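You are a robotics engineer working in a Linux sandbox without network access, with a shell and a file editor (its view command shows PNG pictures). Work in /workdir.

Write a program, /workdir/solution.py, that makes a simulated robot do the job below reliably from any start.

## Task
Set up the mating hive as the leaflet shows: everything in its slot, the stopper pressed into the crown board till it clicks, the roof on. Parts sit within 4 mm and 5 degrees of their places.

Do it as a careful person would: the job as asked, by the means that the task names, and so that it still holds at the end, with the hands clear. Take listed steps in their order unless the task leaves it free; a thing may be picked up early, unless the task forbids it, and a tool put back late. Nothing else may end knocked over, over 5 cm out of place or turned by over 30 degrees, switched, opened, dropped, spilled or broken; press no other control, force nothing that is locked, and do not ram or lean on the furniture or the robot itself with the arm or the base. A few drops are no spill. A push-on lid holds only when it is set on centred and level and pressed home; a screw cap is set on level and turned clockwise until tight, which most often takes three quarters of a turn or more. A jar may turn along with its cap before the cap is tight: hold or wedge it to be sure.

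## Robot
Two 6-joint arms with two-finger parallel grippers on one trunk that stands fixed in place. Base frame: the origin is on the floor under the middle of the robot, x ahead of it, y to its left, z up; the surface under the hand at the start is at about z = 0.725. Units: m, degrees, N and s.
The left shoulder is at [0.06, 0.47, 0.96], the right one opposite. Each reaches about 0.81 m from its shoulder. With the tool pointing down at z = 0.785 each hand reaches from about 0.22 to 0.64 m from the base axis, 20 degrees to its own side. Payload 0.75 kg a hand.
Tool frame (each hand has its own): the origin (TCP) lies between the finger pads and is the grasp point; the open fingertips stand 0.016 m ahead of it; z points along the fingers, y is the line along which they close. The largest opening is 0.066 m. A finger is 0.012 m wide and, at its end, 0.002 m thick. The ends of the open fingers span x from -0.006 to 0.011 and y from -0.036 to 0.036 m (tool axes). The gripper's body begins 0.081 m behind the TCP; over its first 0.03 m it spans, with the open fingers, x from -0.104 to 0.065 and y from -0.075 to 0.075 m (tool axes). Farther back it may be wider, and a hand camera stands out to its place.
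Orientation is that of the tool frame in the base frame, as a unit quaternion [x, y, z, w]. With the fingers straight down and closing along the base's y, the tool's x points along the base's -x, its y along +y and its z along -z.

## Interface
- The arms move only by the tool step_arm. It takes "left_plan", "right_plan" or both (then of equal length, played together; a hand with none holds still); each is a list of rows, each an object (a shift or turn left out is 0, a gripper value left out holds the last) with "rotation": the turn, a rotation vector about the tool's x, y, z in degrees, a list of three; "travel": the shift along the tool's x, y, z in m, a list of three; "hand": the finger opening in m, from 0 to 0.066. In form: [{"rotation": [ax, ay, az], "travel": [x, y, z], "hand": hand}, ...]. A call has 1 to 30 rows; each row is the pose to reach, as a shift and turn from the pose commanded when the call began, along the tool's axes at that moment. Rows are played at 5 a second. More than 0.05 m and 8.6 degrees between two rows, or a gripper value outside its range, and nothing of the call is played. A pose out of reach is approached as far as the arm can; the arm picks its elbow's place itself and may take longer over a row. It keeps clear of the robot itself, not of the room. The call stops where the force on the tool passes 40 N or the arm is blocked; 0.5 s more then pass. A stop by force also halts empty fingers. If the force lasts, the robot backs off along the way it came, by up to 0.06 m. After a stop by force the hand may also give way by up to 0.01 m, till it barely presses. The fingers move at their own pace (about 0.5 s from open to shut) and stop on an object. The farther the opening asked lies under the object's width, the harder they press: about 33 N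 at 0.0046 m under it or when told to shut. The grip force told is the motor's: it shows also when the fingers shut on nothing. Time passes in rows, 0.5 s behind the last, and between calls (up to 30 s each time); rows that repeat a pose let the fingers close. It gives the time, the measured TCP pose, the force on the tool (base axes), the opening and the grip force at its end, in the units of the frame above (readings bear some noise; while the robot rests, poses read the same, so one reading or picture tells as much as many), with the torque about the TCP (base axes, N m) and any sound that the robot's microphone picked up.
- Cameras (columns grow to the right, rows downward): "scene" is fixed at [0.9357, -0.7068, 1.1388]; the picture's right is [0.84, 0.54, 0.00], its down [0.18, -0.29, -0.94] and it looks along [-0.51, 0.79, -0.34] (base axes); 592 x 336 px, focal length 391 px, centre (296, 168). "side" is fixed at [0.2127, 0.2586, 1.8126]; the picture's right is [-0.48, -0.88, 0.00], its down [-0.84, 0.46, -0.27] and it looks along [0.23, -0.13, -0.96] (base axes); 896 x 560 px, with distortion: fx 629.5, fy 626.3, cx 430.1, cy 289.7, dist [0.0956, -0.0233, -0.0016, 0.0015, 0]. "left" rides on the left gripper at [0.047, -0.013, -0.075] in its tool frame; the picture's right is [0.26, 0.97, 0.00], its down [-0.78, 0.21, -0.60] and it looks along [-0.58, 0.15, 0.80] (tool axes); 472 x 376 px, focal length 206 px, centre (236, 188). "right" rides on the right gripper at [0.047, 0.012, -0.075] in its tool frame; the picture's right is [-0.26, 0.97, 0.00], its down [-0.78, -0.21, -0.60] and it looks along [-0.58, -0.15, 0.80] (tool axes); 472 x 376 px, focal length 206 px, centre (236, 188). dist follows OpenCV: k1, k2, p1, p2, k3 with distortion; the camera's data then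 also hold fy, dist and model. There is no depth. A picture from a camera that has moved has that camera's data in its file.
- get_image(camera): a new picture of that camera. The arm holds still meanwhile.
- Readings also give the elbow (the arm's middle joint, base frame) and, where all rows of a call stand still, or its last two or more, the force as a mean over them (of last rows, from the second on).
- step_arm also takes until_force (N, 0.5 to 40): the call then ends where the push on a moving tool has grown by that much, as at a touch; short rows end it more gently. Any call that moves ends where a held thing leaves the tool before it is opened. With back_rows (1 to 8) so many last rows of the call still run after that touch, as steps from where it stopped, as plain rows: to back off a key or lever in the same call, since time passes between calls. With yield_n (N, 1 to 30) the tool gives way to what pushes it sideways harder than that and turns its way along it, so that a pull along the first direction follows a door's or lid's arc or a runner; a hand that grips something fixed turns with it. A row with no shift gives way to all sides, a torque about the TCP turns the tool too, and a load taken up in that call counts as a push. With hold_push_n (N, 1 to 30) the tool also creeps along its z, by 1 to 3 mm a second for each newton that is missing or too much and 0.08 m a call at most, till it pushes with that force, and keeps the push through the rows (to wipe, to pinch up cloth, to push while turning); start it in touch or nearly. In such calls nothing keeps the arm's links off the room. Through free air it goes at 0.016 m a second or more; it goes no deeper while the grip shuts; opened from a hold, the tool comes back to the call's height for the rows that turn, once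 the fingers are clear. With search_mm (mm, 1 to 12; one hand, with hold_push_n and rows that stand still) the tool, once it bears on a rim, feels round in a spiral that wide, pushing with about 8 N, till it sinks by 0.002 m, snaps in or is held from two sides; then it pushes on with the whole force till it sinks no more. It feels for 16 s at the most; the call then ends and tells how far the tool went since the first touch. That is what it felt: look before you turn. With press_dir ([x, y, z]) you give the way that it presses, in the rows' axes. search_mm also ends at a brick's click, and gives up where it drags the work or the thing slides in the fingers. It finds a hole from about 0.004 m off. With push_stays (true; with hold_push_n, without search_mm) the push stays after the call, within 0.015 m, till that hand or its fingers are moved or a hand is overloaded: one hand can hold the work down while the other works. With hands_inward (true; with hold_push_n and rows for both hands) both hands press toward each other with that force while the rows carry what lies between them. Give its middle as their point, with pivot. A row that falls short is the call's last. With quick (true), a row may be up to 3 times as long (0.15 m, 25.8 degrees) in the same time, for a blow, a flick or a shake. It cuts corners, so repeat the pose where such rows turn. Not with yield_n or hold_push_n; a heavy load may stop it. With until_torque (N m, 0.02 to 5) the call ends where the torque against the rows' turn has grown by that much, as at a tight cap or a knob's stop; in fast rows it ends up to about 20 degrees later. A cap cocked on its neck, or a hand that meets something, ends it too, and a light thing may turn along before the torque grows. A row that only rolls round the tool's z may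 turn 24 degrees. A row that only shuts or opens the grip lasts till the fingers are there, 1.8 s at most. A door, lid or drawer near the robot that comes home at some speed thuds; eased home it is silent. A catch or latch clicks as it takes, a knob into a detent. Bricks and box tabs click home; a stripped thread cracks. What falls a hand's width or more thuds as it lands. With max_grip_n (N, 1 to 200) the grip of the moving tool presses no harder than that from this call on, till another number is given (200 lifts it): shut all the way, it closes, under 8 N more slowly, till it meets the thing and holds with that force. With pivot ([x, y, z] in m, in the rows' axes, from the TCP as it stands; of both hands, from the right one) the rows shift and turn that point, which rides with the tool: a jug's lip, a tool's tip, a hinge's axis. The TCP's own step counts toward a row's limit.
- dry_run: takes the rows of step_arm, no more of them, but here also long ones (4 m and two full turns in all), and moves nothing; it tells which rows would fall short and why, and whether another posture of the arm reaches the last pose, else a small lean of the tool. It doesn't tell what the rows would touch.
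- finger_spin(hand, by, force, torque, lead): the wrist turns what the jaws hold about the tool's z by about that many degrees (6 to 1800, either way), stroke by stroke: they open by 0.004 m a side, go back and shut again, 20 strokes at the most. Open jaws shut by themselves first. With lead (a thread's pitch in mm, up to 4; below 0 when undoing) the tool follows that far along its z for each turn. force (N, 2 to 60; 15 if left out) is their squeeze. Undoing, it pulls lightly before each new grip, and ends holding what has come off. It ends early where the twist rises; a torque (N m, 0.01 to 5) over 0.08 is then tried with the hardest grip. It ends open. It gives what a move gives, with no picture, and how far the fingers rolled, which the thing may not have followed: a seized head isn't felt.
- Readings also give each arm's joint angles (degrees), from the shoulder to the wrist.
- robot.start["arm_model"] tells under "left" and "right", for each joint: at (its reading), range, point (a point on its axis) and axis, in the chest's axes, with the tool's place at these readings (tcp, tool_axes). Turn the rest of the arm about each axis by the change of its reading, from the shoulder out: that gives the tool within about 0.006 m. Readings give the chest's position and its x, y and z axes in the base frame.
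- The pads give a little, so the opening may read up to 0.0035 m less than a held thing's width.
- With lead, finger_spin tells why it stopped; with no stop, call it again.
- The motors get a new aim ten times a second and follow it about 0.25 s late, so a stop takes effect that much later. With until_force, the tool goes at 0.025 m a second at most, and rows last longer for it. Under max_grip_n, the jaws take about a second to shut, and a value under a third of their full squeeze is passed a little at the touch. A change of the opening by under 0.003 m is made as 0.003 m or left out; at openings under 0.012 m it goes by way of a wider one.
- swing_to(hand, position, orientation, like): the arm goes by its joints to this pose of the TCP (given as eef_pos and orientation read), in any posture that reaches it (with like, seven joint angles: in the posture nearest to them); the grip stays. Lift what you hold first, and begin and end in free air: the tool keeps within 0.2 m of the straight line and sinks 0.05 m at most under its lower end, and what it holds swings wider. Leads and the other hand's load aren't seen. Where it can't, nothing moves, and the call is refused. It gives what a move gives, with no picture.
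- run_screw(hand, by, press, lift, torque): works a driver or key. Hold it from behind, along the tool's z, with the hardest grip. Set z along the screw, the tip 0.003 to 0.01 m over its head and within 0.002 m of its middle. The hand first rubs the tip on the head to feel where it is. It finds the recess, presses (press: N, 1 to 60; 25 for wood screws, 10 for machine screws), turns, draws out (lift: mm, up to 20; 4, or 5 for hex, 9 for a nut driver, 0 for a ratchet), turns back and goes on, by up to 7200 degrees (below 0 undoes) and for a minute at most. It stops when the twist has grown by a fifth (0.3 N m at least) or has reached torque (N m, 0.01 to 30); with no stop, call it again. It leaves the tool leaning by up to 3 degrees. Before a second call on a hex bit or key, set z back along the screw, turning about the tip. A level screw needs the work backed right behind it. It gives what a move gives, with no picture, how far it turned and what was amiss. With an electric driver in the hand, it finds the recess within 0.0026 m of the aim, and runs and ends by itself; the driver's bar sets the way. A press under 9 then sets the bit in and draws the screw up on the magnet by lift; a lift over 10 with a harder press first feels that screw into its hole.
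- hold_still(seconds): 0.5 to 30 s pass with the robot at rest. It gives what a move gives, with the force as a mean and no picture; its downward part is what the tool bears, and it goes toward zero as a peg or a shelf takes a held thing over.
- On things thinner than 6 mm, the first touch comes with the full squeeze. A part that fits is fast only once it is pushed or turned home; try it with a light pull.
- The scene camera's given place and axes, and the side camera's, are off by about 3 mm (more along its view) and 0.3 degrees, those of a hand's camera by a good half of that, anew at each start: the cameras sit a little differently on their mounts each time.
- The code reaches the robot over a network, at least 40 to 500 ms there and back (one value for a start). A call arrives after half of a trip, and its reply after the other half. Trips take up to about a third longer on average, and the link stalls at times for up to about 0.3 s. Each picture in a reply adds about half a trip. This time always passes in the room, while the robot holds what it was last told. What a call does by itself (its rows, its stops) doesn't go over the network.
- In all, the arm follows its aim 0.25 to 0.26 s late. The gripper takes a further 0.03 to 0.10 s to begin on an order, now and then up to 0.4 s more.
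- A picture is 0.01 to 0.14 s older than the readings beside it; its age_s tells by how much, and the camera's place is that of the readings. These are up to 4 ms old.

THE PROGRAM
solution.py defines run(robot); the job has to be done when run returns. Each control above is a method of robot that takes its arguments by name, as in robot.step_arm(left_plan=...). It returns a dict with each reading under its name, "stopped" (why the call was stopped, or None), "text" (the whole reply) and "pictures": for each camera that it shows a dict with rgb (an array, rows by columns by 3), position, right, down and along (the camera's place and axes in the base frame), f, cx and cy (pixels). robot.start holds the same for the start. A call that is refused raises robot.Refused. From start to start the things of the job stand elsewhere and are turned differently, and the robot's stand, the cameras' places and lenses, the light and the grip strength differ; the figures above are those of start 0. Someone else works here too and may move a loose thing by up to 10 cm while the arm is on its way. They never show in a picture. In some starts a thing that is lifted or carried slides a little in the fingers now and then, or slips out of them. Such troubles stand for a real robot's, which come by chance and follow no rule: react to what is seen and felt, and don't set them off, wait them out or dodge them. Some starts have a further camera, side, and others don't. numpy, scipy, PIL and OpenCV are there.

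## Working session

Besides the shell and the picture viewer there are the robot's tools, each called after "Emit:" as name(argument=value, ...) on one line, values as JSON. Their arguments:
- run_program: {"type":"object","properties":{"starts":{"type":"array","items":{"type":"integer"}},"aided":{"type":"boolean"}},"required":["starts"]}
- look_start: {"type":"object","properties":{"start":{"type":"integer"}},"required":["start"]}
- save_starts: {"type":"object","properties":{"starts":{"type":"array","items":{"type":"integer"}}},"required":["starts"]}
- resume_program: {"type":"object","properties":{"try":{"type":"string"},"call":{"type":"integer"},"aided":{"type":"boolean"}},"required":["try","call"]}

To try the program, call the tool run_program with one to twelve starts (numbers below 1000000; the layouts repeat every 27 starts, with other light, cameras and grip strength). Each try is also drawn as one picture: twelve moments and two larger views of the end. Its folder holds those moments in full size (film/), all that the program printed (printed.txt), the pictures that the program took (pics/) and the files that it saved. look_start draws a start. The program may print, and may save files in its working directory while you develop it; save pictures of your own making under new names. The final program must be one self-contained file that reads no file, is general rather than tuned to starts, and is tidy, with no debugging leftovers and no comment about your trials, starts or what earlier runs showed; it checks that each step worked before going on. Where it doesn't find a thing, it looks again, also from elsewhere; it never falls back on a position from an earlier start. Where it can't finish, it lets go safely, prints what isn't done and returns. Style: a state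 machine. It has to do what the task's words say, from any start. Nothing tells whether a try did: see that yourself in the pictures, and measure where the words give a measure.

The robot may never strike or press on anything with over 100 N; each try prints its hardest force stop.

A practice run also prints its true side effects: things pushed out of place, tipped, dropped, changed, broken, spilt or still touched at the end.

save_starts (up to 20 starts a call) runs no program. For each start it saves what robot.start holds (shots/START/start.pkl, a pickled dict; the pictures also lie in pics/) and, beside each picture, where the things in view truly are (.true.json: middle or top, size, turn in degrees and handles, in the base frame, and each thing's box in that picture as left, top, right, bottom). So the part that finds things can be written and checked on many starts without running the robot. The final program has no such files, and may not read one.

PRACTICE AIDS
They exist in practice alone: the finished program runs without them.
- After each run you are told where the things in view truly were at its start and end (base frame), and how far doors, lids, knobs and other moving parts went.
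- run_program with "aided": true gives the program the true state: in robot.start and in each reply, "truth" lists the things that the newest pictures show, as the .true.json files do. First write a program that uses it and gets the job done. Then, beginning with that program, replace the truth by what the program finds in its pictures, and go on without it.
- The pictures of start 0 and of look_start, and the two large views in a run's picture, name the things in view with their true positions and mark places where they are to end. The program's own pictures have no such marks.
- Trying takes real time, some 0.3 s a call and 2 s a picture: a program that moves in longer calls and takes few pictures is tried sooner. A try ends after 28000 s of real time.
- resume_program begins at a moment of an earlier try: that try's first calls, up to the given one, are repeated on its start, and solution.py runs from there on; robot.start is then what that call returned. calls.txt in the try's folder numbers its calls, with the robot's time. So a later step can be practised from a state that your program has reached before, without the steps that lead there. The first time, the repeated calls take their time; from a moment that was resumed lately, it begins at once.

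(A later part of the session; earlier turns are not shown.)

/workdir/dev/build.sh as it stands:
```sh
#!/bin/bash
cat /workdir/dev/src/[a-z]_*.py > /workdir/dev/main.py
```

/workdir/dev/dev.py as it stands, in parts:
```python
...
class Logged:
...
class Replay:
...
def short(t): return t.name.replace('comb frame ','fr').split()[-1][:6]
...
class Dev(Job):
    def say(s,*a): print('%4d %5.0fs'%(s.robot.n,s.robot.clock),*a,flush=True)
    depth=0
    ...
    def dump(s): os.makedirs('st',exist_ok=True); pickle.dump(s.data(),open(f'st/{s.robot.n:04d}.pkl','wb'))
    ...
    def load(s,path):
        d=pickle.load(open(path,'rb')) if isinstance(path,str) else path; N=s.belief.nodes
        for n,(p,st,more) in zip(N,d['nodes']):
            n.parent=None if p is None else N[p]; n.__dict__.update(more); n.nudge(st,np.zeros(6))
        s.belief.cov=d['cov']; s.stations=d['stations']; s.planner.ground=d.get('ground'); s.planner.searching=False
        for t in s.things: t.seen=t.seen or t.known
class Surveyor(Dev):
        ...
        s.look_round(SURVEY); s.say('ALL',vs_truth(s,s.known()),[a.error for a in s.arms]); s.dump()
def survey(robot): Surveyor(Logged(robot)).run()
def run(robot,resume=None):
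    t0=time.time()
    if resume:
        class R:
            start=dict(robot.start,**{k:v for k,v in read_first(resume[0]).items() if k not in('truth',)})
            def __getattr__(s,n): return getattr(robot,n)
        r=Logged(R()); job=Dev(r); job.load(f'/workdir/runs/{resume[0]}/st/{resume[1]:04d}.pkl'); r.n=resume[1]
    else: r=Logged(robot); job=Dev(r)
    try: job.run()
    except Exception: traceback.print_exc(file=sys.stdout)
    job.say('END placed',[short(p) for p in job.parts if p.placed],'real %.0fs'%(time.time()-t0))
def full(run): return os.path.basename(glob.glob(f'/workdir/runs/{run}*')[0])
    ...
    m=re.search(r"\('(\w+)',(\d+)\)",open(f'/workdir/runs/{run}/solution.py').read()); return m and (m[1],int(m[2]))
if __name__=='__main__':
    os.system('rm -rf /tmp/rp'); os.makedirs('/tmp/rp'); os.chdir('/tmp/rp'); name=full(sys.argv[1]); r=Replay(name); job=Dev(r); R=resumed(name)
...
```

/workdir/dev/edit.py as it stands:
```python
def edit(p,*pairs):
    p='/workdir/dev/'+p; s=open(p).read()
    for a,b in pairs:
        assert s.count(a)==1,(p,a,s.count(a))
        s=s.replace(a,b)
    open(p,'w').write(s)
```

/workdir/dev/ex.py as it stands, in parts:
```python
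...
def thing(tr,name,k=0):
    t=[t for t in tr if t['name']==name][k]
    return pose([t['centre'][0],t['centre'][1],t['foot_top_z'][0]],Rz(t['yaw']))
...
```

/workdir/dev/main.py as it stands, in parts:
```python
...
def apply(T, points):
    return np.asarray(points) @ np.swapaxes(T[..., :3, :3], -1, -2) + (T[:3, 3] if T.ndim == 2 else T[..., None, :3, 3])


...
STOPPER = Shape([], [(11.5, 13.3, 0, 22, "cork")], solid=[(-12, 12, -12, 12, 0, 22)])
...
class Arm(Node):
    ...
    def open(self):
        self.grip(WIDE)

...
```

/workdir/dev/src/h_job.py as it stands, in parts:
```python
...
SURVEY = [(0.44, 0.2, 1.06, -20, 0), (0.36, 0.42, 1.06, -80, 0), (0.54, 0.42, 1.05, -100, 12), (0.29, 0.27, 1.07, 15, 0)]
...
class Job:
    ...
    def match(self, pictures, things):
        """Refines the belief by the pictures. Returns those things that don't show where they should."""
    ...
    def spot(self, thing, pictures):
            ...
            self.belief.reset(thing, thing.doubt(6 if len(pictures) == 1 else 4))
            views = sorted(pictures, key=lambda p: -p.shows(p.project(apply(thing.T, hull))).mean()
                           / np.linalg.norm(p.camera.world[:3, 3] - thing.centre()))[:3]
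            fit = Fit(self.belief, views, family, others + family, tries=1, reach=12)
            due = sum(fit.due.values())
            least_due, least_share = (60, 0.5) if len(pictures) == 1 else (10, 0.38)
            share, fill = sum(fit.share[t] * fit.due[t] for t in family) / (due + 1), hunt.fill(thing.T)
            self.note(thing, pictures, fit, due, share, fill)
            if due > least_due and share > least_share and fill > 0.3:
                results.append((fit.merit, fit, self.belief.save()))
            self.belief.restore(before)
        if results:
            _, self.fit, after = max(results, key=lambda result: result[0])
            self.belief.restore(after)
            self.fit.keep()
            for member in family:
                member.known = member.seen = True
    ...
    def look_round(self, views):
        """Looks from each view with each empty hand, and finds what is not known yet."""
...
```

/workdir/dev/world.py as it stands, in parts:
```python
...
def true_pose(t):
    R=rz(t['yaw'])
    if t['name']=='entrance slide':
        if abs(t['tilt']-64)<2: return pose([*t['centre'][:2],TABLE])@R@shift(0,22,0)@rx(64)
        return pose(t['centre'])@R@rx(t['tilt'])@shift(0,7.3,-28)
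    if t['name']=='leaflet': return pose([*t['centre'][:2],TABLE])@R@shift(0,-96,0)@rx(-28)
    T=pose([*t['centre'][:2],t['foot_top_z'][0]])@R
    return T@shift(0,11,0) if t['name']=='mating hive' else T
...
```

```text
truly, at the start (base frame, m): mating hive middle [0.47, 0.098, 0.784], turned -89.0 degrees; fondant feeder middle [0.382, -0.082, 0.773], turned 68.0 degrees; comb frame middle [0.555, -0.129, 0.781], turned -87.0 degrees; comb frame middle [0.557, -0.173, 0.781], turned -87.0 degrees; comb frame middle [0.559, -0.217, 0.781], turned -87.0 degrees; comb frame middle [0.56, -0.261, 0.781], turned -87.0 degrees; queen excluder middle [0.562, -0.3, 0.786], turned -87.0 degrees; entrance slide middle [0.35, 0.061, 0.73], turned 42.0 degrees; crown board middle [0.561, 0.456, 0.736], turned 89.0 degrees; hive roof middle [0.354, 0.393, 0.758], turned -88.0 degrees; stopper middle [0.309, -0.317, 0.736], turned -58.0 degrees; slide holder middle [0.36, -0.2, 0.741], turned 0.0 degrees; frame holder middle [0.558, -0.212, 0.738], turned -87.0 degrees
truly, at the end (base frame, m): mating hive middle [0.47, 0.098, 0.784], turned -89.0 degrees; fondant feeder middle [0.382, -0.082, 0.773], turned 68.0 degrees; comb frame middle [0.555, -0.129, 0.781], turned -87.0 degrees; comb frame middle [0.557, -0.173, 0.781], turned -87.0 degrees; comb frame middle [0.559, -0.217, 0.781], turned -87.0 degrees; comb frame middle [0.56, -0.261, 0.781], turned -87.0 degrees; queen excluder middle [0.562, -0.3, 0.786], turned -87.0 degrees; entrance slide middle [0.35, 0.061, 0.73], turned 42.0 degrees; crown board middle [0.561, 0.456, 0.736], turned 89.0 degrees; hive roof middle [0.354, 0.393, 0.758], turned -88.0 degrees; stopper middle [0.309, -0.317, 0.736],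 turned -58.0 degrees; slide holder middle [0.36, -0.2, 0.741], turned 0.0 degrees
   3     3s spot mating hive 1 True 0.62/478 [0.47 0.1  0.78] 0.5s hive[5. 4. 0.] y+1 t0/0
   3     3s spot crown board 1 True 0.61/160 [0.56 0.46 0.74] 0.2s board[-2.  5.  0.] y+1 t0/0
   5     9s match l hive 0.61/230 board 0.61/193  0.2s hive[3. 2. 0.] y-0 t0/0 board[1. 3. 0.] y+1 t0/0
   5     9s spot hive roof 1 True 0.65/191 [0.36 0.4  0.76] 0.1s roof[ 2.  3. -0.] y+0 t0/0
   7    13s match l hive 0.55/282 roof 0.55/179 board 0.58/187  0.2s hive[2. 3. 0.] y-0 t0/0 roof[ 2.  3. -0.] y-0 t0/0
   9    20s match l hive 0.62/210 roof 0.64/168 board 0.63/102  0.2s hive[2. 2. 0.] y-0 t0/0 roof[ 1.  2. -0.] y+0 t0/0
  13    28s match r hive 0.67/210  0.2s hive[0. 0. 0.] y-1 t0/0 roof[ 1.  0. -0.] y-0 t0/0
  13    28s spot frame holder 1 True 0.48/114 [ 0.56 -0.21  0.74] 1.9s holder[ 0. -2.  0.] y-1 t0/0
  13    28s spot fondant feeder 1 True 0.70/88 [ 0.38 -0.08  0.77] 0.2s feeder[-1.  1.  0.] y-0 t0/0
  15    34s match r hive 0.58/106 roof 0.67/67 holder 0.52/63 board 0.76/15 feeder 0.65/52 exclud 0.24/6 fr1 0.68/69 fr2 0.60/71 fr3 0.55/69 fr4 0.54/46  0.8s hive[1. 1. 0.] y-1 t0/0 roof[ 1.  1. -0.] y-0 t0/0
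  17    39s match r hive 0.55/136 roof 0.61/34 holder 0.44/70 board 0.56/21 feeder 0.62/68 exclud 0.44/56 fr1 0.82/84 fr2 0.83/87 fr3 0.79/92 fr4 0.63/95  0.7s hive[1. 0. 0.] y-0 t0/0 roof[ 2. -1. -0.] y-1 t0/0
  19    45s match r hive 0.82/70 holder 0.55/81 feeder 0.65/100 exclud 0.41/19 fr3 0.72/80 fr4 0.64/55  0.5s hive[-0.  1.  0.] y-0 t0/0 roof[ 2. -1. -0.] y-1 t0/0
  20    49s spot leaflet 8 True 0.51/393 [0.74 0.03 0.86] 1.2s 
  20    49s spot slide holder 8 True 0.76/184 [ 0.37 -0.2   0.74] 1.6s holder[6. 1. 0.] y-0 t0/0
  20    49s spot entrance slide 8 True 0.38/147 [0.35 0.06 0.73] 4.5s slide[1. 1. 3.] y+4 t70/64
  20    49s spot stopper 8 True 0.74/69 [ 0.31 -0.32  0.74] 1.0s stoppe[5. 1. 0.] y+49 t0/0
  20    49s ALL hive[8. 1. 0.] y-1 t0/0 roof[ 5. -0. -0.] y-0 t0/0 board[3. 0. 0.] y+1 t0/0 feeder[7. 2. 0.] y-0 t0/0 holder[6. 1. 0.] y-0 t0/0 slide[ 3. -0.  3.] y+4 t70/64 stoppe[5. 1. 0.] y+49 t0/0 exclud[ 6. -0. -0.] y-1 t3/2 fr1[ 5. -0. -0.] y-1 t0/0 fr2[ 6. -1.  0.] y-1 t0/0 fr3[5. 1. 0.] y-1 t1/0 fr4[ 6.  0. -0.] y-1 t0/0 [array([-1.75,  0.17, -0.42,  3.  , -0.15, -0.33]), array([ 0.15,  1.43, -1.75, -1.27,  0.46, -2.39])]

start 37: the program ran to its end; ended at 54 s after 20 calls; force stops 0; side effects: none; picture: runs/026_start37/film.png
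truly, at the start (base frame, m): mating hive middle [0.378, 0.063, 0.784], turned 86.0 degrees; fondant feeder middle [0.313, -0.149, 0.773], turned -84.0 degrees; comb frame middle [0.499, -0.15, 0.781], turned -84.0 degrees; comb frame middle [0.504, -0.194, 0.781], turned -84.0 degrees; comb frame middle [0.509, -0.237, 0.781], turned -84.0 degrees; comb frame middle [0.513, -0.281, 0.781], turned -84.0 degrees; queen excluder middle [0.518, -0.321, 0.786], turned -84.0 degrees; entrance slide middle [0.582, -0.059, 0.73], turned -115.0 degrees; crown board middle [0.56, 0.361, 0.736], turned -98.0 degrees; hive roof middle [0.354, 0.367, 0.758], turned -73.0 degrees; stopper middle [0.644, -0.315, 0.736], turned 108.0 degrees; slide holder middle [0.36, -0.25, 0.741], turned 0.0 degrees; frame holder middle [0.508, -0.233, 0.738], turned -84.0 degrees; leaflet middle [0.743, -0.013, 0.858], turned -88.0 degrees
truly, at the end (base frame, m): mating hive middle [0.378, 0.063, 0.784], turned 86.0 degrees; fondant feeder middle [0.313, -0.149, 0.773], turned -84.0 degrees; comb frame middle [0.499, -0.15, 0.781], turned -84.0 degrees; comb frame middle [0.504, -0.194, 0.781], turned -84.0 degrees; comb frame middle [0.509, -0.237, 0.781], turned -84.0 degrees; comb frame middle [0.513, -0.281, 0.781], turned -84.0 degrees; queen excluder middle [0.518, -0.321, 0.786], turned -84.0 degrees; entrance slide middle [0.582, -0.059, 0.73], turned -115.0 degrees; crown board middle [0.56, 0.361, 0.736], turned -98.0 degrees; hive roof middle [0.354, 0.367, 0.758], turned -73.0 degrees; stopper middle [0.644, -0.315, 0.736], turned 108.0 degrees; slide holder middle [0.36, -0.25, 0.741], turned 0.0 degrees; frame holder middle [0.508, -0.233, 0.738], turned -84.0 degrees
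   3     4s spot crown board 1 True 0.76/145 [0.57 0.37 0.74] 0.2s board[9. 7. 0.] y-0 t0/0
   5    10s match l board 0.77/137  0.1s board[10.  6.  0.] y+1 t0/0
   5    10s spot hive roof 1 True 0.51/195 [0.36 0.37 0.76] 0.2s roof[11.  1. -0.] y+1 t0/0
   7    15s match l roof 0.42/159 board 0.80/160  0.1s roof[10.  3. -0.] y+1 t0/0 board[10.  6.  0.] y+1 t0/0
   9    22s match l roof 0.68/189 board 0.78/112  0.1s roof[10.  3. -0.] y+1 t0/0 board[10.  6.  0.] y+1 t0/0
  13    31s match r   0.0s roof[10.  3. -0.] y+1 t0/0 board[10.  6.  0.] y+1 t0/0
  13    31s spot frame holder 1 True 0.55/128 [ 0.51 -0.24  0.74] 1.8s holder[ -2. -10.   0.] y-8 t0/0
  15    38s match r roof 0.40/83 holder 0.52/77 board 0.69/56 exclud 0.48/15 fr1 0.62/71 fr2 0.51/73 fr3 0.48/64 fr4 0.48/48  0.8s roof[ 9. -0. -0.] y+0 t0/0 holder[ 4. -0.  0.] y-0 t0/0
  15    38s spot fondant feeder 1 True 0.59/60 [ 0.32 -0.15  0.77] 0.2s feeder[5. 3. 0.] y-1 t0/0
  17    43s match r roof 0.27/60 holder 0.42/73 board 0.71/77 feeder 0.53/24 exclud 0.67/58 fr1 0.70/87 fr2 0.69/88 fr3 0.67/94 fr4 0.63/97  0.6s roof[ 9. -0. -0.] y-0 t0/0 holder[5. 1. 0.] y-0 t0/0
  19    50s match r holder 0.55/108 feeder 0.71/93 exclud 0.45/23 fr1 0.21/3 fr3 0.53/74 fr4 0.63/46  0.5s roof[ 8. -1. -0.] y-0 t0/0 holder[ 5. -0.  0.] y-0 t0/0
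  20    54s spot mating hive 8 True 0.67/725 [0.39 0.06 0.78] 2.8s hive[13. -0.  0.] y+1 t0/0
  20    54s spot leaflet 8 True 0.57/408 [ 0.73 -0.02  0.86] 1.2s 
  20    54s spot slide holder 8 True 0.73/233 [ 0.37 -0.25  0.74] 1.6s holder[7. 1. 0.] y-1 t0/0
  20    54s spot entrance slide 8 True 0.48/70 [ 0.59 -0.06  0.73] 4.2s slide[ 7. -3.  0.] y+1 t63/64
  20    54s spot stopper 8 True 0.67/70 [ 0.65 -0.32  0.74] 0.8s stoppe[ 5. -3.  0.] y+48 t0/0
  20    54s ALL hive[ 9. -4.  0.] y+0 t0/0 roof[12.  0. -0.] y-0 t0/0 holder[ 8. -1.  0.] y-0 t0/0 board[12. -1.  0.] y-0 t0/0 feeder[9. 2. 0.] y-1 t0/0 holder[7. 0. 0.] y-1 t0/0 slide[ 7. -3.  0.] y+1 t63/64 stoppe[ 5. -3.  0.] y+48 t0/0 exclud[ 7.  1. -1.] y-0 t2/2 fr1[ 8. -1. -0.] y-1 t0/0 fr2[ 8. -0. -0.] y-0 t0/0 fr3[ 7. -1. -1.] y-1 t0/0 fr4[ 7. -1. -1.] y-0 t1/0 [array([ 0.71,  0.05, -0.31, -2.71, -2.2 , -2.04]), array([-1.49,  0.98, -0.67,  2.88, -1.07, -6.86])]

start 38: the program ran to its end; ended at 54 s after 20 calls; force stops 0; side effects: none; picture: runs/026_start38/film.png
truly, at the start (base frame, m): mating hive middle [0.448, 0.038, 0.784], turned -107.0 degrees; fondant feeder middle [0.363, -0.374, 0.773], turned 156.0 degrees; comb frame middle [0.539, -0.181, 0.781], turned -84.0 degrees; comb frame middle [0.543, -0.225, 0.781], turned -84.0 degrees; comb frame middle [0.548, -0.269, 0.781], turned -84.0 degrees; comb frame middle [0.552, -0.312, 0.781], turned -84.0 degrees; queen excluder middle [0.556, -0.352, 0.786], turned -84.0 degrees; entrance slide middle [0.635, -0.033, 0.73], turned -70.0 degrees; crown board middle [0.604, 0.334, 0.736], turned 101.0 degrees; hive roof middle [0.415, 0.323, 0.758], turned -95.0 degrees; stopper middle [0.329, -0.191, 0.736], turned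 101.0 degrees; slide holder middle [0.41, -0.25, 0.741], turned 0.0 degrees; frame holder middle [0.547, -0.264, 0.738], turned -84.0 degrees
truly, at the end (base frame, m): mating hive middle [0.448, 0.038, 0.784], turned -107.0 degrees; fondant feeder middle [0.363, -0.374, 0.773], turned 156.0 degrees; comb frame middle [0.539, -0.181, 0.781], turned -84.0 degrees; comb frame middle [0.543, -0.225, 0.781], turned -84.0 degrees; comb frame middle [0.548, -0.269, 0.781], turned -84.0 degrees; comb frame middle [0.552, -0.312, 0.781], turned -84.0 degrees; queen excluder middle [0.556, -0.352, 0.786], turned -84.0 degrees; entrance slide middle [0.635, -0.033, 0.73], turned -70.0 degrees; crown board middle [0.604, 0.334, 0.736], turned 101.0 degrees; hive roof middle [0.415, 0.323, 0.758], turned -95.0 degrees; stopper middle [0.329, -0.191, 0.736], turned 101.0 degrees; slide holder middle [0.41, -0.25, 0.741], turned 0.0 degrees; frame holder middle [0.547, -0.264, 0.738], turned -84.0 degrees
   3     4s spot mating hive 1 True 0.76/461 [0.45 0.04 0.78] 0.5s hive[ 2. -3.  0.] y+2 t0/0
   3     4s spot hive roof 1 True 0.71/172 [0.41 0.32 0.76] 0.2s roof[-4. -3. -0.] y+0 t0/0
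   3     4s spot crown board 1 True 0.73/132 [0.6  0.34 0.74] 0.2s board[-4.  2.  0.] y+1 t0/0
   5    10s match l hive 0.67/173 roof 0.65/154 board 0.70/85  0.2s hive[-1.  1.  0.] y+1 t0/0 roof[-3.  1. -0.] y+0 t0/0
   7    15s match l hive 0.62/257 roof 0.45/107 board 0.77/173  0.2s hive[-3.  1.  0.] y+0 t0/0 roof[-4.  1. -0.] y-0 t0/0
   9    22s match l hive 0.68/219 roof 0.73/181 board 0.73/116  0.2s hive[-3.  1.  0.] y+1 t0/0 roof[-5.  2. -0.] y-0 t0/0
  13    31s match r hive 0.66/241 roof 0.64/6  0.3s hive[-4.  0.  0.] y+0 t0/0 roof[-5.  1. -0.] y-0 t0/0
  13    31s spot frame holder 1 True 0.43/113 [ 0.55 -0.26  0.74] 1.8s holder[-2. -0.  0.] y-0 t0/0
  15    37s match r hive 0.64/134 roof 0.77/60 holder 0.53/92 board 0.73/37 exclud 0.53/8 fr1 0.56/75 fr2 0.54/79 fr3 0.55/58 fr4 0.61/30  0.7s hive[-6.  1.  0.] y+0 t0/0 roof[-6. -1. -0.] y-1 t0/0
  15    37s spot fondant feeder 1 True 0.69/81 [ 0.36 -0.37  0.77] 0.2s feeder[-7.  0.  0.] y-0 t0/0
  17    42s match r hive 0.62/157 roof 0.70/34 holder 0.47/63 board 0.69/58 feeder 0.68/32 exclud 0.56/77 fr1 0.79/91 fr2 0.74/94 fr3 0.63/101 fr4 0.60/93  0.8s hive[-6. -0.  0.] y+0 t0/0 roof[-5. -2. -0.] y-0 t0/0
  19    50s match r hive 0.72/162 holder 0.53/99 feeder 0.74/71 exclud 0.50/20 fr2 0.58/30 fr3 0.68/36 fr4 0.71/47  0.6s hive[-3.  1.  0.] y+0 t0/0 roof[-5. -2. -0.] y-0 t0/0
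  20    54s spot leaflet 8 True 0.65/410 [ 0.78 -0.03  0.86] 1.2s 
  20    54s spot slide holder 8 True 0.75/241 [ 0.41 -0.24  0.74] 1.6s holder[-3.  6.  0.] y+0 t0/0
  20    54s spot entrance slide 8 True 0.50/86 [ 0.63 -0.03  0.73] 4.4s slide[-4.  6. -1.] y-0 t64/64
  20    54s spot stopper 8 True 0.77/73 [ 0.33 -0.18  0.74] 1.1s stoppe[-3.  7.  0.] y-44 t0/0
  20    54s ALL hive[-2.  6.  0.] y+0 t0/0 roof[-5.  0. -0.] y+0 t0/0 holder[-2.  6.  0.] y-1 t0/0 board[-5.  2.  0.] y+0 t0/0 feeder[-1.  6.  0.] y-0 t0/0 holder[-3.  6.  0.] y+0 t0/0 slide[-4.  7. -2.] y+0 t64/64 stoppe[-3.  7.  0.] y-44 t0/0 exclud[-3.  6. -1.] y-1 t2/2 fr1[-3.  6.  1.] y-1 t2/0 fr2[-2.  7. -0.] y-0 t1/0 fr3[-3.  7.  0.] y-0 t1/0 fr4[-2.  5. -0.] y-0 t1/0 [array([ 0.46,  0.34,  0.52, -0.02,  1.21,  1.29]), array([-0.7 ,  0.97, -0.36,  2.11,  0.64,  1.11])]
```

```bash
cd /workdir/dev; python3 - <<'EOF'
from edit import edit
edit('dev.py',("""    def say(s,*a): print('%4d %5.0fs'%(s.robot.n,s.robot.clock),*a,flush=True)""",
"""    def say(s,*a): print('%4d %5.0fs'%(s.robot.n,s.robot.clock),*a,flush=True)"""),
("def survey(robot): Surveyor(Logged(robot)).run()\ndef run(robot,resume=None):\n    t0=time.time()\n",
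"""def survey(robot):
    out=sys.stdout; sys.stdout=open('log.txt','w'); Surveyor(Logged(robot)).run(); sys.stdout.close(); sys.stdout=out
def run(robot,resume=None):
    out=sys.stdout; sys.stdout=open('log.txt','w',buffering=1)
    try: run_(robot,resume)
    finally: sys.stdout.close(); sys.stdout=out
    L=open('log.txt').read().split('\\n'); c=Counter(re.sub(r'[0-9.]{3,}','',l)[:70] for l in L if l.startswith(('Trouble','Not done','The hive is','Traceback')))
    print('; '.join('%s x%d'%kv for kv in c.items()),'|',L[-2][:160])
def run_(robot,resume=None):
    t0=time.time()
"""))
EOF
cat > pr.sh <<'EOF'
#!/bin/bash
# pr.sh RUNPREFIX [from to] : the printed log, tidied
d=$(ls -d /workdir/runs/$1* | head -1); f=$d/log.txt; [ -f $f ] || f=$d/printed.txt
sed -E 's/stops so far: [0-9]+(, the hardest at [0-9]+ N)?( \| )?//' $f | grep -v -E '^ +\[[0-9]+\] *$' | awk -v a=${2:-0} -v b=${3:-99999} '{ if (match($0,/^ *[0-9]+ +[0-9]+s/)) n=$1; if (n+0>=a && n+0<=b) print }' | cut -c1-${4:-200}
EOF
cat > s4.py <<'EOF'
from dev import *
import io, contextlib
from multiprocessing import Pool
def all_truth(L):
    tr={}
    for _,_,rep in L:
        for u in (rep.get('truth') or () if isinstance(rep,dict) else ()):
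            if not any(np.linalg.norm(np.subtract(u['centre'],v['centre']))<.01 for v in tr.get(u['name'],[])): tr.setdefault(u['name'],[]).append(u)
    return tr
def err(thing,tr):
    n='comb frame' if thing.name.startswith('comb') else thing.name
    if n not in tr: return np.nan
    best=9
    for u in tr[n]:
        a=apply(true_pose(u),thing.shape.hull); b=apply(thing.world,thing.shape.hull)
        best=min(best,np.linalg.norm(a[:,None]-b,axis=2).min(1).max() if thing.shape is not STOPPER else np.linalg.norm(a.mean(0)-b.mean(0)))
    return best*1000
def one(name):
    r=Replay(name); tr=all_truth(r.L); rows=[]
    class D(Job):
        def note(s,thing,pictures,fit,due,share,fill): rows.append((name,thing.name,len(pictures),r.n,due,share,fill,fit.merit,err(thing,tr)))
        def survey(s): s.look_round(SURVEY)
    job=D(r); t0=time.process_time()
    try: job.run()
    except SystemExit as e: print(name,e)
    print(name,'%.0fs'%(time.process_time()-t0),' '.join('%s:%s'%(short(t),'%.0f'%err(t,tr) if t.known else 'NONE') for t in job.things[:10]),flush=True)
    return rows
if __name__=='__main__':
    names=[os.path.basename(p) for a in sys.argv[1:] for p in sorted(glob.glob(f'/workdir/runs/{a}*'))]
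    with Pool(2) as p: rows=sum(p.map(one,names,1),[])
    pickle.dump(rows,open('s4.pkl','wb'))
EOF
sed -i 's/and fill > 0.3:/and fill > 0.1:/' src/h_job.py; ./build.sh; time python3 s4.py 026
```

```text
026_start28 21s hive:3 roof:4 leafle:5 holder:2 board:3 feeder:2 holder:2 slide:7 stoppe:1 exclud:2
026_start27 22s hive:6 roof:7 leafle:6 holder:5 board:7 feeder:5 holder:3 slide:9 stoppe:2 exclud:4
026_start29 18s hive:1 roof:3 leafle:3 holder:1 board:3 feeder:1 holder:2 slide:NONE stoppe:2 exclud:2
026_start30 27s hive:6 roof:9 leafle:6 holder:4 board:7 feeder:6 holder:NONE slide:NONE stoppe:3 exclud:4
026_start31 16s hive:9 roof:14 leafle:18 holder:11 board:16 feeder:5 holder:8 slide:28 stoppe:12 exclud:14
026_start32 15s hive:4 roof:5 leafle:nan holder:3 board:2 feeder:4 holder:3 slide:9 stoppe:4 exclud:6
026_start33 23s hive:10 roof:9 leafle:8 holder:12 board:7 feeder:NONE holder:11 slide:11 stoppe:11 exclud:12
026_start34 22s hive:5 roof:6 leafle:NONE holder:5 board:6 feeder:NONE holder:4 slide:5 stoppe:4 exclud:3
026_start35 25s hive:5 roof:6 leafle:10 holder:4 board:7 feeder:NONE holder:NONE slide:4 stoppe:4 exclud:3
026_start36 19s hive:9 roof:6 leafle:6 holder:8 board:5 feeder:7 holder:6 slide:11 stoppe:5 exclud:7
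026_start38 18s hive:7 roof:5 leafle:nan holder:7 board:5 feeder:6 holder:7 slide:9 stoppe:8 exclud:10
026_start37 22s hive:10 roof:13 leafle:12 holder:8 board:13 feeder:9 holder:7 slide:15 stoppe:6 exclud:7
real	2m8.098s
user	4m7.614s
sys	0m2.847s
```

Emit:
run_program(starts=[39,40,41,42,43,44,45,46], aided=true)

```text
start 39: the program ran to its end; ended at 50 s after 20 calls; force stops 0; side effects: none; picture: runs/027_start39/film.png
truly, at the start (base frame, m): mating hive middle [0.531, 0.07, 0.784], turned 8.0 degrees; fondant feeder middle [0.385, -0.108, 0.773], turned -101.0 degrees; comb frame middle [0.537, -0.113, 0.781], turned -77.0 degrees; comb frame middle [0.547, -0.156, 0.781], turned -77.0 degrees; comb frame middle [0.557, -0.199, 0.781], turned -77.0 degrees; comb frame middle [0.566, -0.241, 0.781], turned -77.0 degrees; queen excluder middle [0.575, -0.28, 0.786], turned -77.0 degrees; entrance slide middle [0.409, -0.374, 0.73], turned -124.0 degrees; crown board middle [0.585, 0.376, 0.736], turned -93.0 degrees; hive roof middle [0.402, 0.403, 0.758], turned 85.0 degrees; stopper middle [0.412, -0.315, 0.736], turned -140.0 degrees; slide holder middle [0.41, -0.2, 0.741], turned 0.0 degrees; frame holder middle [0.556, -0.194, 0.738], turned -77.0 degrees
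truly, at the end (base frame, m): mating hive middle [0.531, 0.07, 0.784], turned 8.0 degrees; fondant feeder middle [0.385, -0.108, 0.773], turned -101.0 degrees; comb frame middle [0.537, -0.113, 0.781], turned -77.0 degrees; comb frame middle [0.547, -0.156, 0.781], turned -77.0 degrees; comb frame middle [0.557, -0.199, 0.781], turned -77.0 degrees; comb frame middle [0.566, -0.241, 0.781], turned -77.0 degrees; queen excluder middle [0.575, -0.28, 0.786], turned -77.0 degrees; entrance slide middle [0.409, -0.374, 0.73], turned -124.0 degrees; crown board middle [0.585, 0.376, 0.736], turned -93.0 degrees; hive roof middle [0.402, 0.403, 0.758], turned 85.0 degrees; stopper middle [0.412, -0.315, 0.736], turned -140.0 degrees; slide holder middle [0.41, -0.2, 0.741], turned 0.0 degrees

start 40: the program ran to its end; ended at 58 s after 20 calls; force stops 0; side effects: none; picture: runs/027_start40/film.png
truly, at the start (base frame, m): mating hive middle [0.356, 0.075, 0.784], turned -93.0 degrees; fondant feeder middle [0.403, -0.394, 0.773], turned -62.0 degrees; comb frame middle [0.47, -0.102, 0.781], turned -90.0 degrees; comb frame middle [0.47, -0.146, 0.781], turned -90.0 degrees; comb frame middle [0.47, -0.19, 0.781], turned -90.0 degrees; comb frame middle [0.469, -0.234, 0.781], turned -90.0 degrees; queen excluder middle [0.469, -0.274, 0.786], turned -90.0 degrees; entrance slide middle [0.264, -0.214, 0.73], turned 179.0 degrees; crown board middle [0.511, 0.344, 0.736], turned 85.0 degrees; hive roof middle [0.308, 0.407, 0.758], turned 75.0 degrees; stopper middle [0.572, -0.131, 0.736], turned 23.0 degrees; slide holder middle [0.22, -0.167, 0.741], turned 0.0 degrees; frame holder middle [0.47, -0.185, 0.738], turned -90.0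 degrees
truly, at the end (base frame, m): mating hive middle [0.356, 0.075, 0.784], turned -93.0 degrees; fondant feeder middle [0.403, -0.394, 0.773], turned -62.0 degrees; comb frame middle [0.47, -0.102, 0.781], turned -90.0 degrees; comb frame middle [0.47, -0.146, 0.781], turned -90.0 degrees; comb frame middle [0.47, -0.19, 0.781], turned -90.0 degrees; comb frame middle [0.469, -0.234, 0.781], turned -90.0 degrees; queen excluder middle [0.469, -0.274, 0.786], turned -90.0 degrees; entrance slide middle [0.264, -0.214, 0.73], turned 179.0 degrees; crown board middle [0.511, 0.344, 0.736], turned 85.0 degrees; hive roof middle [0.308, 0.407, 0.758], turned 75.0 degrees; stopper middle [0.572, -0.131, 0.736], turned 23.0 degrees; frame holder middle [0.47, -0.185, 0.738], turned -90.0 degrees; slide holder middle [0.22, -0.167, 0.741], turned 0.0 degrees

start 41: the program ran to its end; ended at 56 s after 20 calls; force stops 0; side effects: none; picture: runs/027_start41/film.png
truly, at the start (base frame, m): mating hive middle [0.471, -0.035, 0.784], turned -88.0 degrees; fondant feeder middle [0.311, -0.113, 0.773], turned 150.0 degrees; comb frame middle [0.559, -0.246, 0.781], turned -92.0 degrees; comb frame middle [0.558, -0.29, 0.781], turned -92.0 degrees; comb frame middle [0.557, -0.334, 0.781], turned -92.0 degrees; comb frame middle [0.556, -0.378, 0.781], turned -92.0 degrees; queen excluder middle [0.555, -0.418, 0.786], turned -92.0 degrees; entrance slide middle [0.302, -0.327, 0.746], turned -32.0 degrees; crown board middle [0.646, 0.278, 0.736], turned 60.0 degrees; hive roof middle [0.358, 0.273, 0.758], turned -84.0 degrees; stopper middle [0.401, -0.425, 0.736], turned 124.0 degrees; slide holder middle [0.29, -0.28, 0.741],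 turned 33.0 degrees; frame holder middle [0.557, -0.329, 0.738], turned -92.0 degrees
truly, at the end (base frame, m): mating hive middle [0.471, -0.035, 0.784], turned -88.0 degrees; fondant feeder middle [0.311, -0.113, 0.773], turned 150.0 degrees; comb frame middle [0.559, -0.246, 0.781], turned -92.0 degrees; comb frame middle [0.558, -0.29, 0.781], turned -92.0 degrees; comb frame middle [0.557, -0.334, 0.781], turned -92.0 degrees; comb frame middle [0.556, -0.378, 0.781], turned -92.0 degrees; queen excluder middle [0.555, -0.418, 0.786], turned -92.0 degrees; entrance slide middle [0.302, -0.327, 0.746], turned -32.0 degrees; crown board middle [0.646, 0.278, 0.736], turned 60.0 degrees; hive roof middle [0.358, 0.273, 0.758], turned -84.0 degrees; stopper middle [0.401, -0.425, 0.736], turned 124.0 degrees; slide holder middle [0.29, -0.28, 0.741], turned 33.0 degrees; frame holder middle [0.557, -0.329, 0.738], turned -92.0 degrees

start 42: the program ran to its end; ended at 52 s after 20 calls; force stops 0; side effects: none; picture: runs/027_start42/film.png
truly, at the start (base frame, m): mating hive middle [0.462, 0.028, 0.784], turned 178.0 degrees; fondant feeder middle [0.358, -0.14, 0.773], turned -39.0 degrees; comb frame middle [0.502, -0.155, 0.781], turned -81.0 degrees; comb frame middle [0.509, -0.198, 0.781], turned -81.0 degrees; comb frame middle [0.516, -0.242, 0.781], turned -81.0 degrees; comb frame middle [0.522, -0.285, 0.781], turned -81.0 degrees; queen excluder middle [0.529, -0.325, 0.786], turned -81.0 degrees; entrance slide middle [0.31, -0.453, 0.73], turned 10.0 degrees; crown board middle [0.558, 0.292, 0.736], turned -105.0 degrees; hive roof middle [0.343, 0.313, 0.758], turned -104.0 degrees; stopper middle [0.532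, -0.384, 0.736], turned 77.0 degrees; slide holder middle [0.36, -0.3, 0.741], turned 0.0 degrees; frame holder middle [0.515, -0.237, 0.738], turned -81.0 degrees
truly, at the end (base frame, m): mating hive middle [0.462, 0.028, 0.784], turned 178.0 degrees; fondant feeder middle [0.358, -0.14, 0.773], turned -39.0 degrees; comb frame middle [0.502, -0.155, 0.781], turned -81.0 degrees; comb frame middle [0.509, -0.198, 0.781], turned -81.0 degrees; comb frame middle [0.516, -0.242, 0.781], turned -81.0 degrees; comb frame middle [0.522, -0.285, 0.781], turned -81.0 degrees; queen excluder middle [0.529, -0.325, 0.786], turned -81.0 degrees; entrance slide middle [0.31, -0.453, 0.73], turned 10.0 degrees; crown board middle [0.558, 0.292, 0.736], turned -105.0 degrees; hive roof middle [0.343, 0.313, 0.758], turned -104.0 degrees; stopper middle [0.532, -0.384, 0.736], turned 77.0 degrees; slide holder middle [0.36, -0.3, 0.741], turned 0.0 degrees; frame holder middle [0.515, -0.237, 0.738], turned -81.0 degrees

start 43: the program ran to its end; ended at 50 s after 20 calls; force stops 0; side effects: none; picture: runs/027_start43/film.png
truly, at the start (base frame, m): mating hive middle [0.454, 0.155, 0.784], turned -82.0 degrees; fondant feeder middle [0.305, 0.083, 0.773], turned 170.0 degrees; comb frame middle [0.463, -0.033, 0.781], turned -80.0 degrees; comb frame middle [0.471, -0.076, 0.781], turned -80.0 degrees; comb frame middle [0.479, -0.12, 0.781], turned -80.0 degrees; comb frame middle [0.487, -0.163, 0.781], turned -80.0 degrees; queen excluder middle [0.494, -0.202, 0.786], turned -80.0 degrees; entrance slide middle [0.262, -0.074, 0.73], turned -147.0 degrees; crown board middle [0.496, 0.462, 0.736], turned -106.0 degrees; hive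 roof middle [0.305, 0.46, 0.758], turned -86.0 degrees; stopper middle [0.294, -0.263, 0.736], turned 27.0 degrees; slide holder middle [0.31, -0.15, 0.741], turned 0.0 degrees; frame holder middle [0.478, -0.115, 0.738], turned -80.0 degrees; leaflet middle [0.725, 0.086, 0.858], turned -81.0 degrees
truly, at the end (base frame, m): mating hive middle [0.454, 0.155, 0.784], turned -82.0 degrees; fondant feeder middle [0.305, 0.083, 0.773], turned 170.0 degrees; comb frame middle [0.463, -0.033, 0.781], turned -80.0 degrees; comb frame middle [0.471, -0.076, 0.781], turned -80.0 degrees; comb frame middle [0.479, -0.12, 0.781], turned -80.0 degrees; comb frame middle [0.487, -0.163, 0.781], turned -80.0 degrees; queen excluder middle [0.494, -0.202, 0.786], turned -80.0 degrees; entrance slide middle [0.262, -0.074, 0.73], turned -147.0 degrees; crown board middle [0.496, 0.462, 0.736], turned -106.0 degrees; hive roof middle [0.305, 0.46, 0.758], turned -86.0 degrees; stopper middle [0.294, -0.263, 0.736], turned 27.0 degrees; slide holder middle [0.31, -0.15, 0.741], turned 0.0 degrees

start 44: the program ran to its end; ended at 55 s after 20 calls; force stops 0; side effects: none; picture: runs/027_start44/film.png
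truly, at the start (base frame, m): mating hive middle [0.373, -0.036, 0.784], turned -170.0 degrees; fondant feeder middle [0.261, -0.201, 0.773], turned -96.0 degrees; comb frame middle [0.498, -0.195, 0.781], turned -102.0 degrees; comb frame middle [0.489, -0.238, 0.781], turned -102.0 degrees; comb frame middle [0.479, -0.281, 0.781], turned -102.0 degrees; comb frame middle [0.47, -0.324, 0.781], turned -102.0 degrees; queen excluder middle [0.461, -0.363, 0.786], turned -102.0 degrees; entrance slide middle [0.44, -0.433, 0.73], turned -130.0 degrees; crown board middle [0.465, 0.207, 0.736], turned -104.0 degrees; hive roof middle [0.276, 0.276, 0.758], turned -92.0 degrees; stopper middle [0.232, -0.38, 0.736], turned -12.0 degrees; slide holder middle [0.31, -0.3, 0.741], turned 0.0 degrees; frame holder middle [0.48, -0.277, 0.738], turned -102.0 degrees
truly, at the end (base frame, m): mating hive middle [0.373, -0.036, 0.784], turned -170.0 degrees; fondant feeder middle [0.261, -0.201, 0.773], turned -96.0 degrees; comb frame middle [0.498, -0.195, 0.781], turned -102.0 degrees; comb frame middle [0.489, -0.238, 0.781], turned -102.0 degrees; comb frame middle [0.479, -0.281, 0.781], turned -102.0 degrees; comb frame middle [0.47, -0.324, 0.781], turned -102.0 degrees; queen excluder middle [0.461, -0.363, 0.786], turned -102.0 degrees; entrance slide middle [0.44, -0.433, 0.73], turned -130.0 degrees; crown board middle [0.465, 0.207, 0.736], turned -104.0 degrees; hive roof middle [0.276, 0.276, 0.758], turned -92.0 degrees; stopper middle [0.232, -0.38, 0.736], turned -12.0 degrees; slide holder middle [0.31, -0.3, 0.741], turned 0.0 degrees; frame holder middle [0.48, -0.277, 0.738], turned -102.0 degrees

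start 45: the program ran to its end; ended at 55 s after 20 calls; force stops 0; side effects: none; picture: runs/027_start45/film.png
truly, at the start (base frame, m): mating hive middle [0.338, 0.108, 0.784], turned -150.0 degrees; fondant feeder middle [0.494, -0.401, 0.773], turned 46.0 degrees; comb frame middle [0.453, -0.109, 0.781], turned -85.0 degrees; comb frame middle [0.457, -0.153, 0.781], turned -85.0 degrees; comb frame middle [0.461, -0.197, 0.781], turned -85.0 degrees; comb frame middle [0.465, -0.241, 0.781], turned -85.0 degrees; queen excluder middle [0.468, -0.28, 0.786], turned -85.0 degrees; entrance slide middle [0.3, -0.115, 0.73], turned 23.0 degrees; crown board middle [0.586, 0.379, 0.736], turned 23.0 degrees; hive roof middle [0.289, 0.396, 0.758], turned -81.0 degrees; stopper middle [0.613, -0.248, 0.736], turned -134.0 degrees; slide holder middle [0.31, -0.2, 0.741], turned 0.0 degrees; frame holder middle [0.461, -0.192, 0.738], turned -85.0 degrees; leaflet middle [0.706, 0.04, 0.858], turned -101.0 degrees
truly, at the end (base frame, m): mating hive middle [0.338, 0.108, 0.784], turned -150.0 degrees; fondant feeder middle [0.494, -0.401, 0.773], turned 46.0 degrees; comb frame middle [0.453, -0.109, 0.781], turned -85.0 degrees; comb frame middle [0.457, -0.153, 0.781], turned -85.0 degrees; comb frame middle [0.461, -0.197, 0.781], turned -85.0 degrees; comb frame middle [0.465, -0.241, 0.781], turned -85.0 degrees; queen excluder middle [0.468, -0.28, 0.786], turned -85.0 degrees; entrance slide middle [0.3, -0.115, 0.73], turned 23.0 degrees; crown board middle [0.586, 0.379, 0.736], turned 23.0 degrees; hive roof middle [0.289, 0.396, 0.758], turned -81.0 degrees; stopper middle [0.613, -0.248, 0.736], turned -134.0 degrees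; slide holder middle [0.31, -0.2, 0.741], turned 0.0 degrees; frame holder middle [0.461, -0.192, 0.738], turned -85.0 degrees

start 46: the program ran to its end; ended at 51 s after 20 calls; force stops 0; side effects: none; picture: runs/027_start46/film.png
truly, at the start (base frame, m): mating hive middle [0.389, 0.005, 0.784], turned -13.0 degrees; fondant feeder middle [0.337, -0.197, 0.773], turned -84.0 degrees; comb frame middle [0.504, -0.181, 0.781], turned -93.0 degrees; comb frame middle [0.502, -0.225, 0.781], turned -93.0 degrees; comb frame middle [0.5, -0.269, 0.781], turned -93.0 degrees; comb frame middle [0.498, -0.313, 0.781], turned -93.0 degrees; queen excluder middle [0.496, -0.353, 0.786], turned -93.0 degrees; entrance slide middle [0.514, -0.42, 0.73], turned 157.0 degrees; crown board middle [0.464, 0.268, 0.736], turned -92.0 degrees; hive roof middle [0.294, 0.303, 0.758], turned -97.0 degrees; stopper middle [0.327, -0.472, 0.736], turned -54.0 degrees; slide holder middle [0.31, -0.3, 0.741], turned 0.0 degrees; leaflet middle [0.678, 0.074, 0.858], turned -88.0 degrees; frame holder middle [0.5, -0.265, 0.738], turned -93.0 degrees
truly, at the end (base frame, m): mating hive middle [0.389, 0.005, 0.784], turned -13.0 degrees; fondant feeder middle [0.337, -0.197, 0.773], turned -84.0 degrees; comb frame middle [0.504, -0.181, 0.781], turned -93.0 degrees; comb frame middle [0.502, -0.225, 0.781], turned -93.0 degrees; comb frame middle [0.5, -0.269, 0.781], turned -93.0 degrees; comb frame middle [0.498, -0.313, 0.781], turned -93.0 degrees; queen excluder middle [0.496, -0.353, 0.786], turned -93.0 degrees; entrance slide middle [0.514, -0.42, 0.73], turned 157.0 degrees; crown board middle [0.464, 0.268, 0.736], turned -92.0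 degrees; hive roof middle [0.294, 0.303, 0.758], turned -97.0 degrees; stopper middle [0.327, -0.472, 0.736], turned -54.0 degrees; slide holder middle [0.31, -0.3, 0.741], turned 0.0 degrees; frame holder middle [0.5, -0.265, 0.738], turned -93.0 degrees
```

```bash
cd /workdir/dev; cat > s5.py <<'EOF'
import pickle,numpy as np
from itertools import groupby
rows=pickle.load(open('s4.pkl','rb'))
for name in dict.fromkeys(r[1] for r in rows):
    for single in (1,0):
        R=[r for r in rows if r[1]==name and (r[2]==1)==single]
        if not R: continue
        G=[list(g) for k,g in groupby(R,key=lambda r:(r[0],r[3]))]
        good=[max([r for r in g if r[8]<25],key=lambda r:r[7]) for g in G if any(r[8]<25 for r in g)]
        bad=[r for r in R if r[8]>45 and r[4]>(60 if single else 10) and r[5]>(.45 if single else .3)]
        f=lambda X,k:np.percentile([x[k] for x in X],(0,20,50,100)).round(2) if X else ''
        print(name,'1' if single else 'N','good',len(good),'due',f(good,4),'share',f(good,5),'fill',f(good,6),'| bad',len(bad))
        for r in sorted(bad,key=lambda r:-r[5])[:3]: print('       bad',r[0][-7:],r[3],'due %.0f share %.2f fill %.2f merit %.1f err %.0f'%r[4:])
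EOF
python3 s5.py; python3 -c "
import pickle
for r in pickle.load(open('/workdir/dev/s4.pkl','rb')):
    if r[1]=='entrance slide' and r[0][-2:] in('29','30') and r[8]<40: print(r[0][-2:],'due %.0f share %.2f fill %.2f merit %.1f err %.0f'%r[4:])"
```

```text
mating hive 1 good 7 due [303.18 355.89 426.43 477.62] share [0.45 0.56 0.62 0.76] fill [0.71 0.76 0.77 0.78] | bad 6
       bad start38 3 due 406 share 0.70 fill 0.80 merit 38.9 err 50
       bad start32 3 due 323 share 0.64 fill 0.81 merit 26.2 err 47
       bad start36 3 due 425 share 0.57 fill 0.79 merit 27.5 err 53
mating hive N good 6 due [404.2  470.51 560.46 824.84] share [0.47 0.49 0.6  0.67] fill [0.84 0.86 0.86 0.86] | bad 5
       bad start37 20 due 489 share 0.56 fill 0.85 merit 30.3 err 45
       bad start35 20 due 748 share 0.51 fill 0.87 merit 38.0 err 52
       bad start28 20 due 627 share 0.49 fill 0.81 merit 28.5 err 50
hive roof 1 good 16 due [ 92.2  155.77 170.45 204.4 ] share [0.32 0.46 0.54 0.71] fill [0.74 0.78 0.8  0.83] | bad 0
hive roof N good 1 due [449.13 449.13 449.13 449.13] share [0.43 0.43 0.43 0.43] fill [0.86 0.86 0.86 0.86] | bad 0
crown board 1 good 11 due [113.46 132.04 158.88 202.83] share [0.52 0.6  0.62 0.8 ] fill [0.77 0.83 0.83 0.84] | bad 0
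fondant feeder 1 good 7 due [60.28 82.3  93.51 99.79] share [0.52 0.59 0.66 0.7 ] fill [0.74 0.75 0.77 0.81] | bad 0
fondant feeder N good 2 due [119.44 129.27 144.   168.56] share [0.56 0.57 0.58 0.6 ] fill [0.77 0.78 0.8  0.83] | bad 2
       bad start31 20 due 121 share 0.35 fill 0.63 merit -1.8 err 73
       bad start29 20 due 153 share 0.35 fill 0.72 merit 1.3 err 72
frame holder 1 good 14 due [327.09 384.7  446.77 610.94] share [0.42 0.48 0.57 0.65] fill [0.7  0.76 0.8  0.83] | bad 0
frame holder N good 2 due [1028.18 1064.31 1118.52 1208.86] share [0.47 0.5  0.56 0.64] fill [0.79 0.79 0.8  0.8 ] | bad 1
       bad start30 20 due 1126 share 0.31 fill 0.70 merit -5.9 err 77
leaflet 1 good 0 due  share  fill  | bad 0
leaflet N good 10 due [231.44 333.98 381.97 407.52] share [0.37 0.38 0.5  0.61] fill [0.63 0.68 0.7  0.74] | bad 0
slide holder N good 11 due [160.03 169.38 178.84 254.27] share [0.37 0.6  0.68 0.76] fill [0.65 0.74 0.85 0.88] | bad 2
       bad start27 20 due 228 share 0.31 fill 0.62 merit -0.6 err 47
       bad start27 20 due 228 share 0.31 fill 0.62 merit -1.7 err 47
entrance slide N good 11 due [ 53.34  71.43 103.93 147.1 ] share [0.2  0.38 0.49 0.66] fill [0.5  0.72 0.78 0.85] | bad 0
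stopper N good 12 due [61.15 68.1  71.07 79.64] share [0.43 0.59 0.65 0.76] fill [0.86 0.88 0.89 0.9 ] | bad 0
29 due 71 share 0.20 fill 0.50 merit -2.1 err 8
29 due 83 share 0.17 fill 0.49 merit -3.0 err 30
29 due 83 share 0.12 fill 0.52 merit -4.3 err 32
29 due 86 share 0.11 fill 0.51 merit -4.6 err 34
29 due 76 share 0.15 fill 0.48 merit -3.3 err 30
29 due 76 share 0.16 fill 0.46 merit -3.0 err 30
29 due 62 share 0.16 fill 0.46 merit -2.7 err 31
29 due 65 share 0.14 fill 0.45 merit -3.2 err 34
29 due 75 share 0.10 fill 0.46 merit -4.0 err 32
29 due 69 share 0.11 fill 0.48 merit -3.6 err 32
29 due 68 share 0.12 fill 0.51 merit -3.4 err 22
29 due 58 share 0.13 fill 0.51 merit -2.7 err 27
29 due 34 share 0.16 fill 0.49 merit -1.4 err 32
29 due 28 share 0.18 fill 0.45 merit -1.1 err 32
29 due 64 share 0.12 fill 0.46 merit -3.0 err 28
29 due 61 share 0.10 fill 0.44 merit -3.4 err 26
29 due 100 share 0.11 fill 0.44 merit -5.2 err 28
29 due 104 share 0.11 fill 0.41 merit -5.4 err 37
29 due 84 share 0.12 fill 0.49 merit -4.7 err 35
29 due 87 share 0.12 fill 0.41 merit -5.0 err 35
29 due 75 share 0.07 fill 0.42 merit -4.7 err 31
29 due 94 share 0.08 fill 0.36 merit -5.4 err 38
29 due 87 share 0.13 fill 0.45 merit -4.9 err 15
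29 due 95 share 0.10 fill 0.41 merit -6.0 err 36
29 due 51 share 0.12 fill 0.48 merit -2.2 err 34
29 due 31 share 0.18 fill 0.46 merit -1.1 err 31
29 due 71 share 0.14 fill 0.45 merit -3.9 err 25
29 due 67 share 0.12 fill 0.48 merit -4.4 err 25
29 due 59 share 0.13 fill 0.51 merit -2.7 err 32
29 due 56 share 0.13 fill 0.53 merit -2.4 err 32
29 due 77 share 0.14 fill 0.48 merit -3.6 err 25
29 due 71 share 0.17 fill 0.51 merit -3.9 err 10
30 due 112 share 0.19 fill 0.64 merit -3.7 err 34
30 due 104 share 0.18 fill 0.51 merit -4.2 err 37
30 due 111 share 0.18 fill 0.60 merit -4.3 err 36
30 due 99 share 0.19 fill 0.51 merit -3.4 err 36
30 due 99 share 0.17 fill 0.62 merit -4.0 err 30
30 due 99 share 0.18 fill 0.50 merit -3.3 err 38
30 due 125 share 0.12 fill 0.62 merit -6.8 err 40
30 due 94 share 0.14 fill 0.68 merit -4.0 err 36
30 due 78 share 0.12 fill 0.55 merit -3.6 err 34
30 due 84 share 0.14 fill 0.60 merit -4.1 err 30
30 due 78 share 0.13 fill 0.57 merit -3.6 err 33
30 due 86 share 0.11 fill 0.65 merit -4.4 err 32
30 due 80 share 0.09 fill 0.55 merit -4.7 err 35
30 due 90 share 0.12 fill 0.61 merit -4.6 err 31
30 due 85 share 0.13 fill 0.42 merit -4.1 err 35
30 due 93 share 0.11 fill 0.69 merit -4.8 err 27
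30 due 85 share 0.11 fill 0.59 merit -4.5 err 30
30 due 82 share 0.14 fill 0.68 merit -3.8 err 29
30 due 79 share 0.12 fill 0.61 merit -4.5 err 30
30 due 88 share 0.15 fill 0.68 merit -3.9 err 29
30 due 87 share 0.13 fill 0.62 merit -3.9 err 31
30 due 66 share 0.15 fill 0.55 merit -3.0 err 36
30 due 69 share 0.13 fill 0.60 merit -3.6 err 30
```

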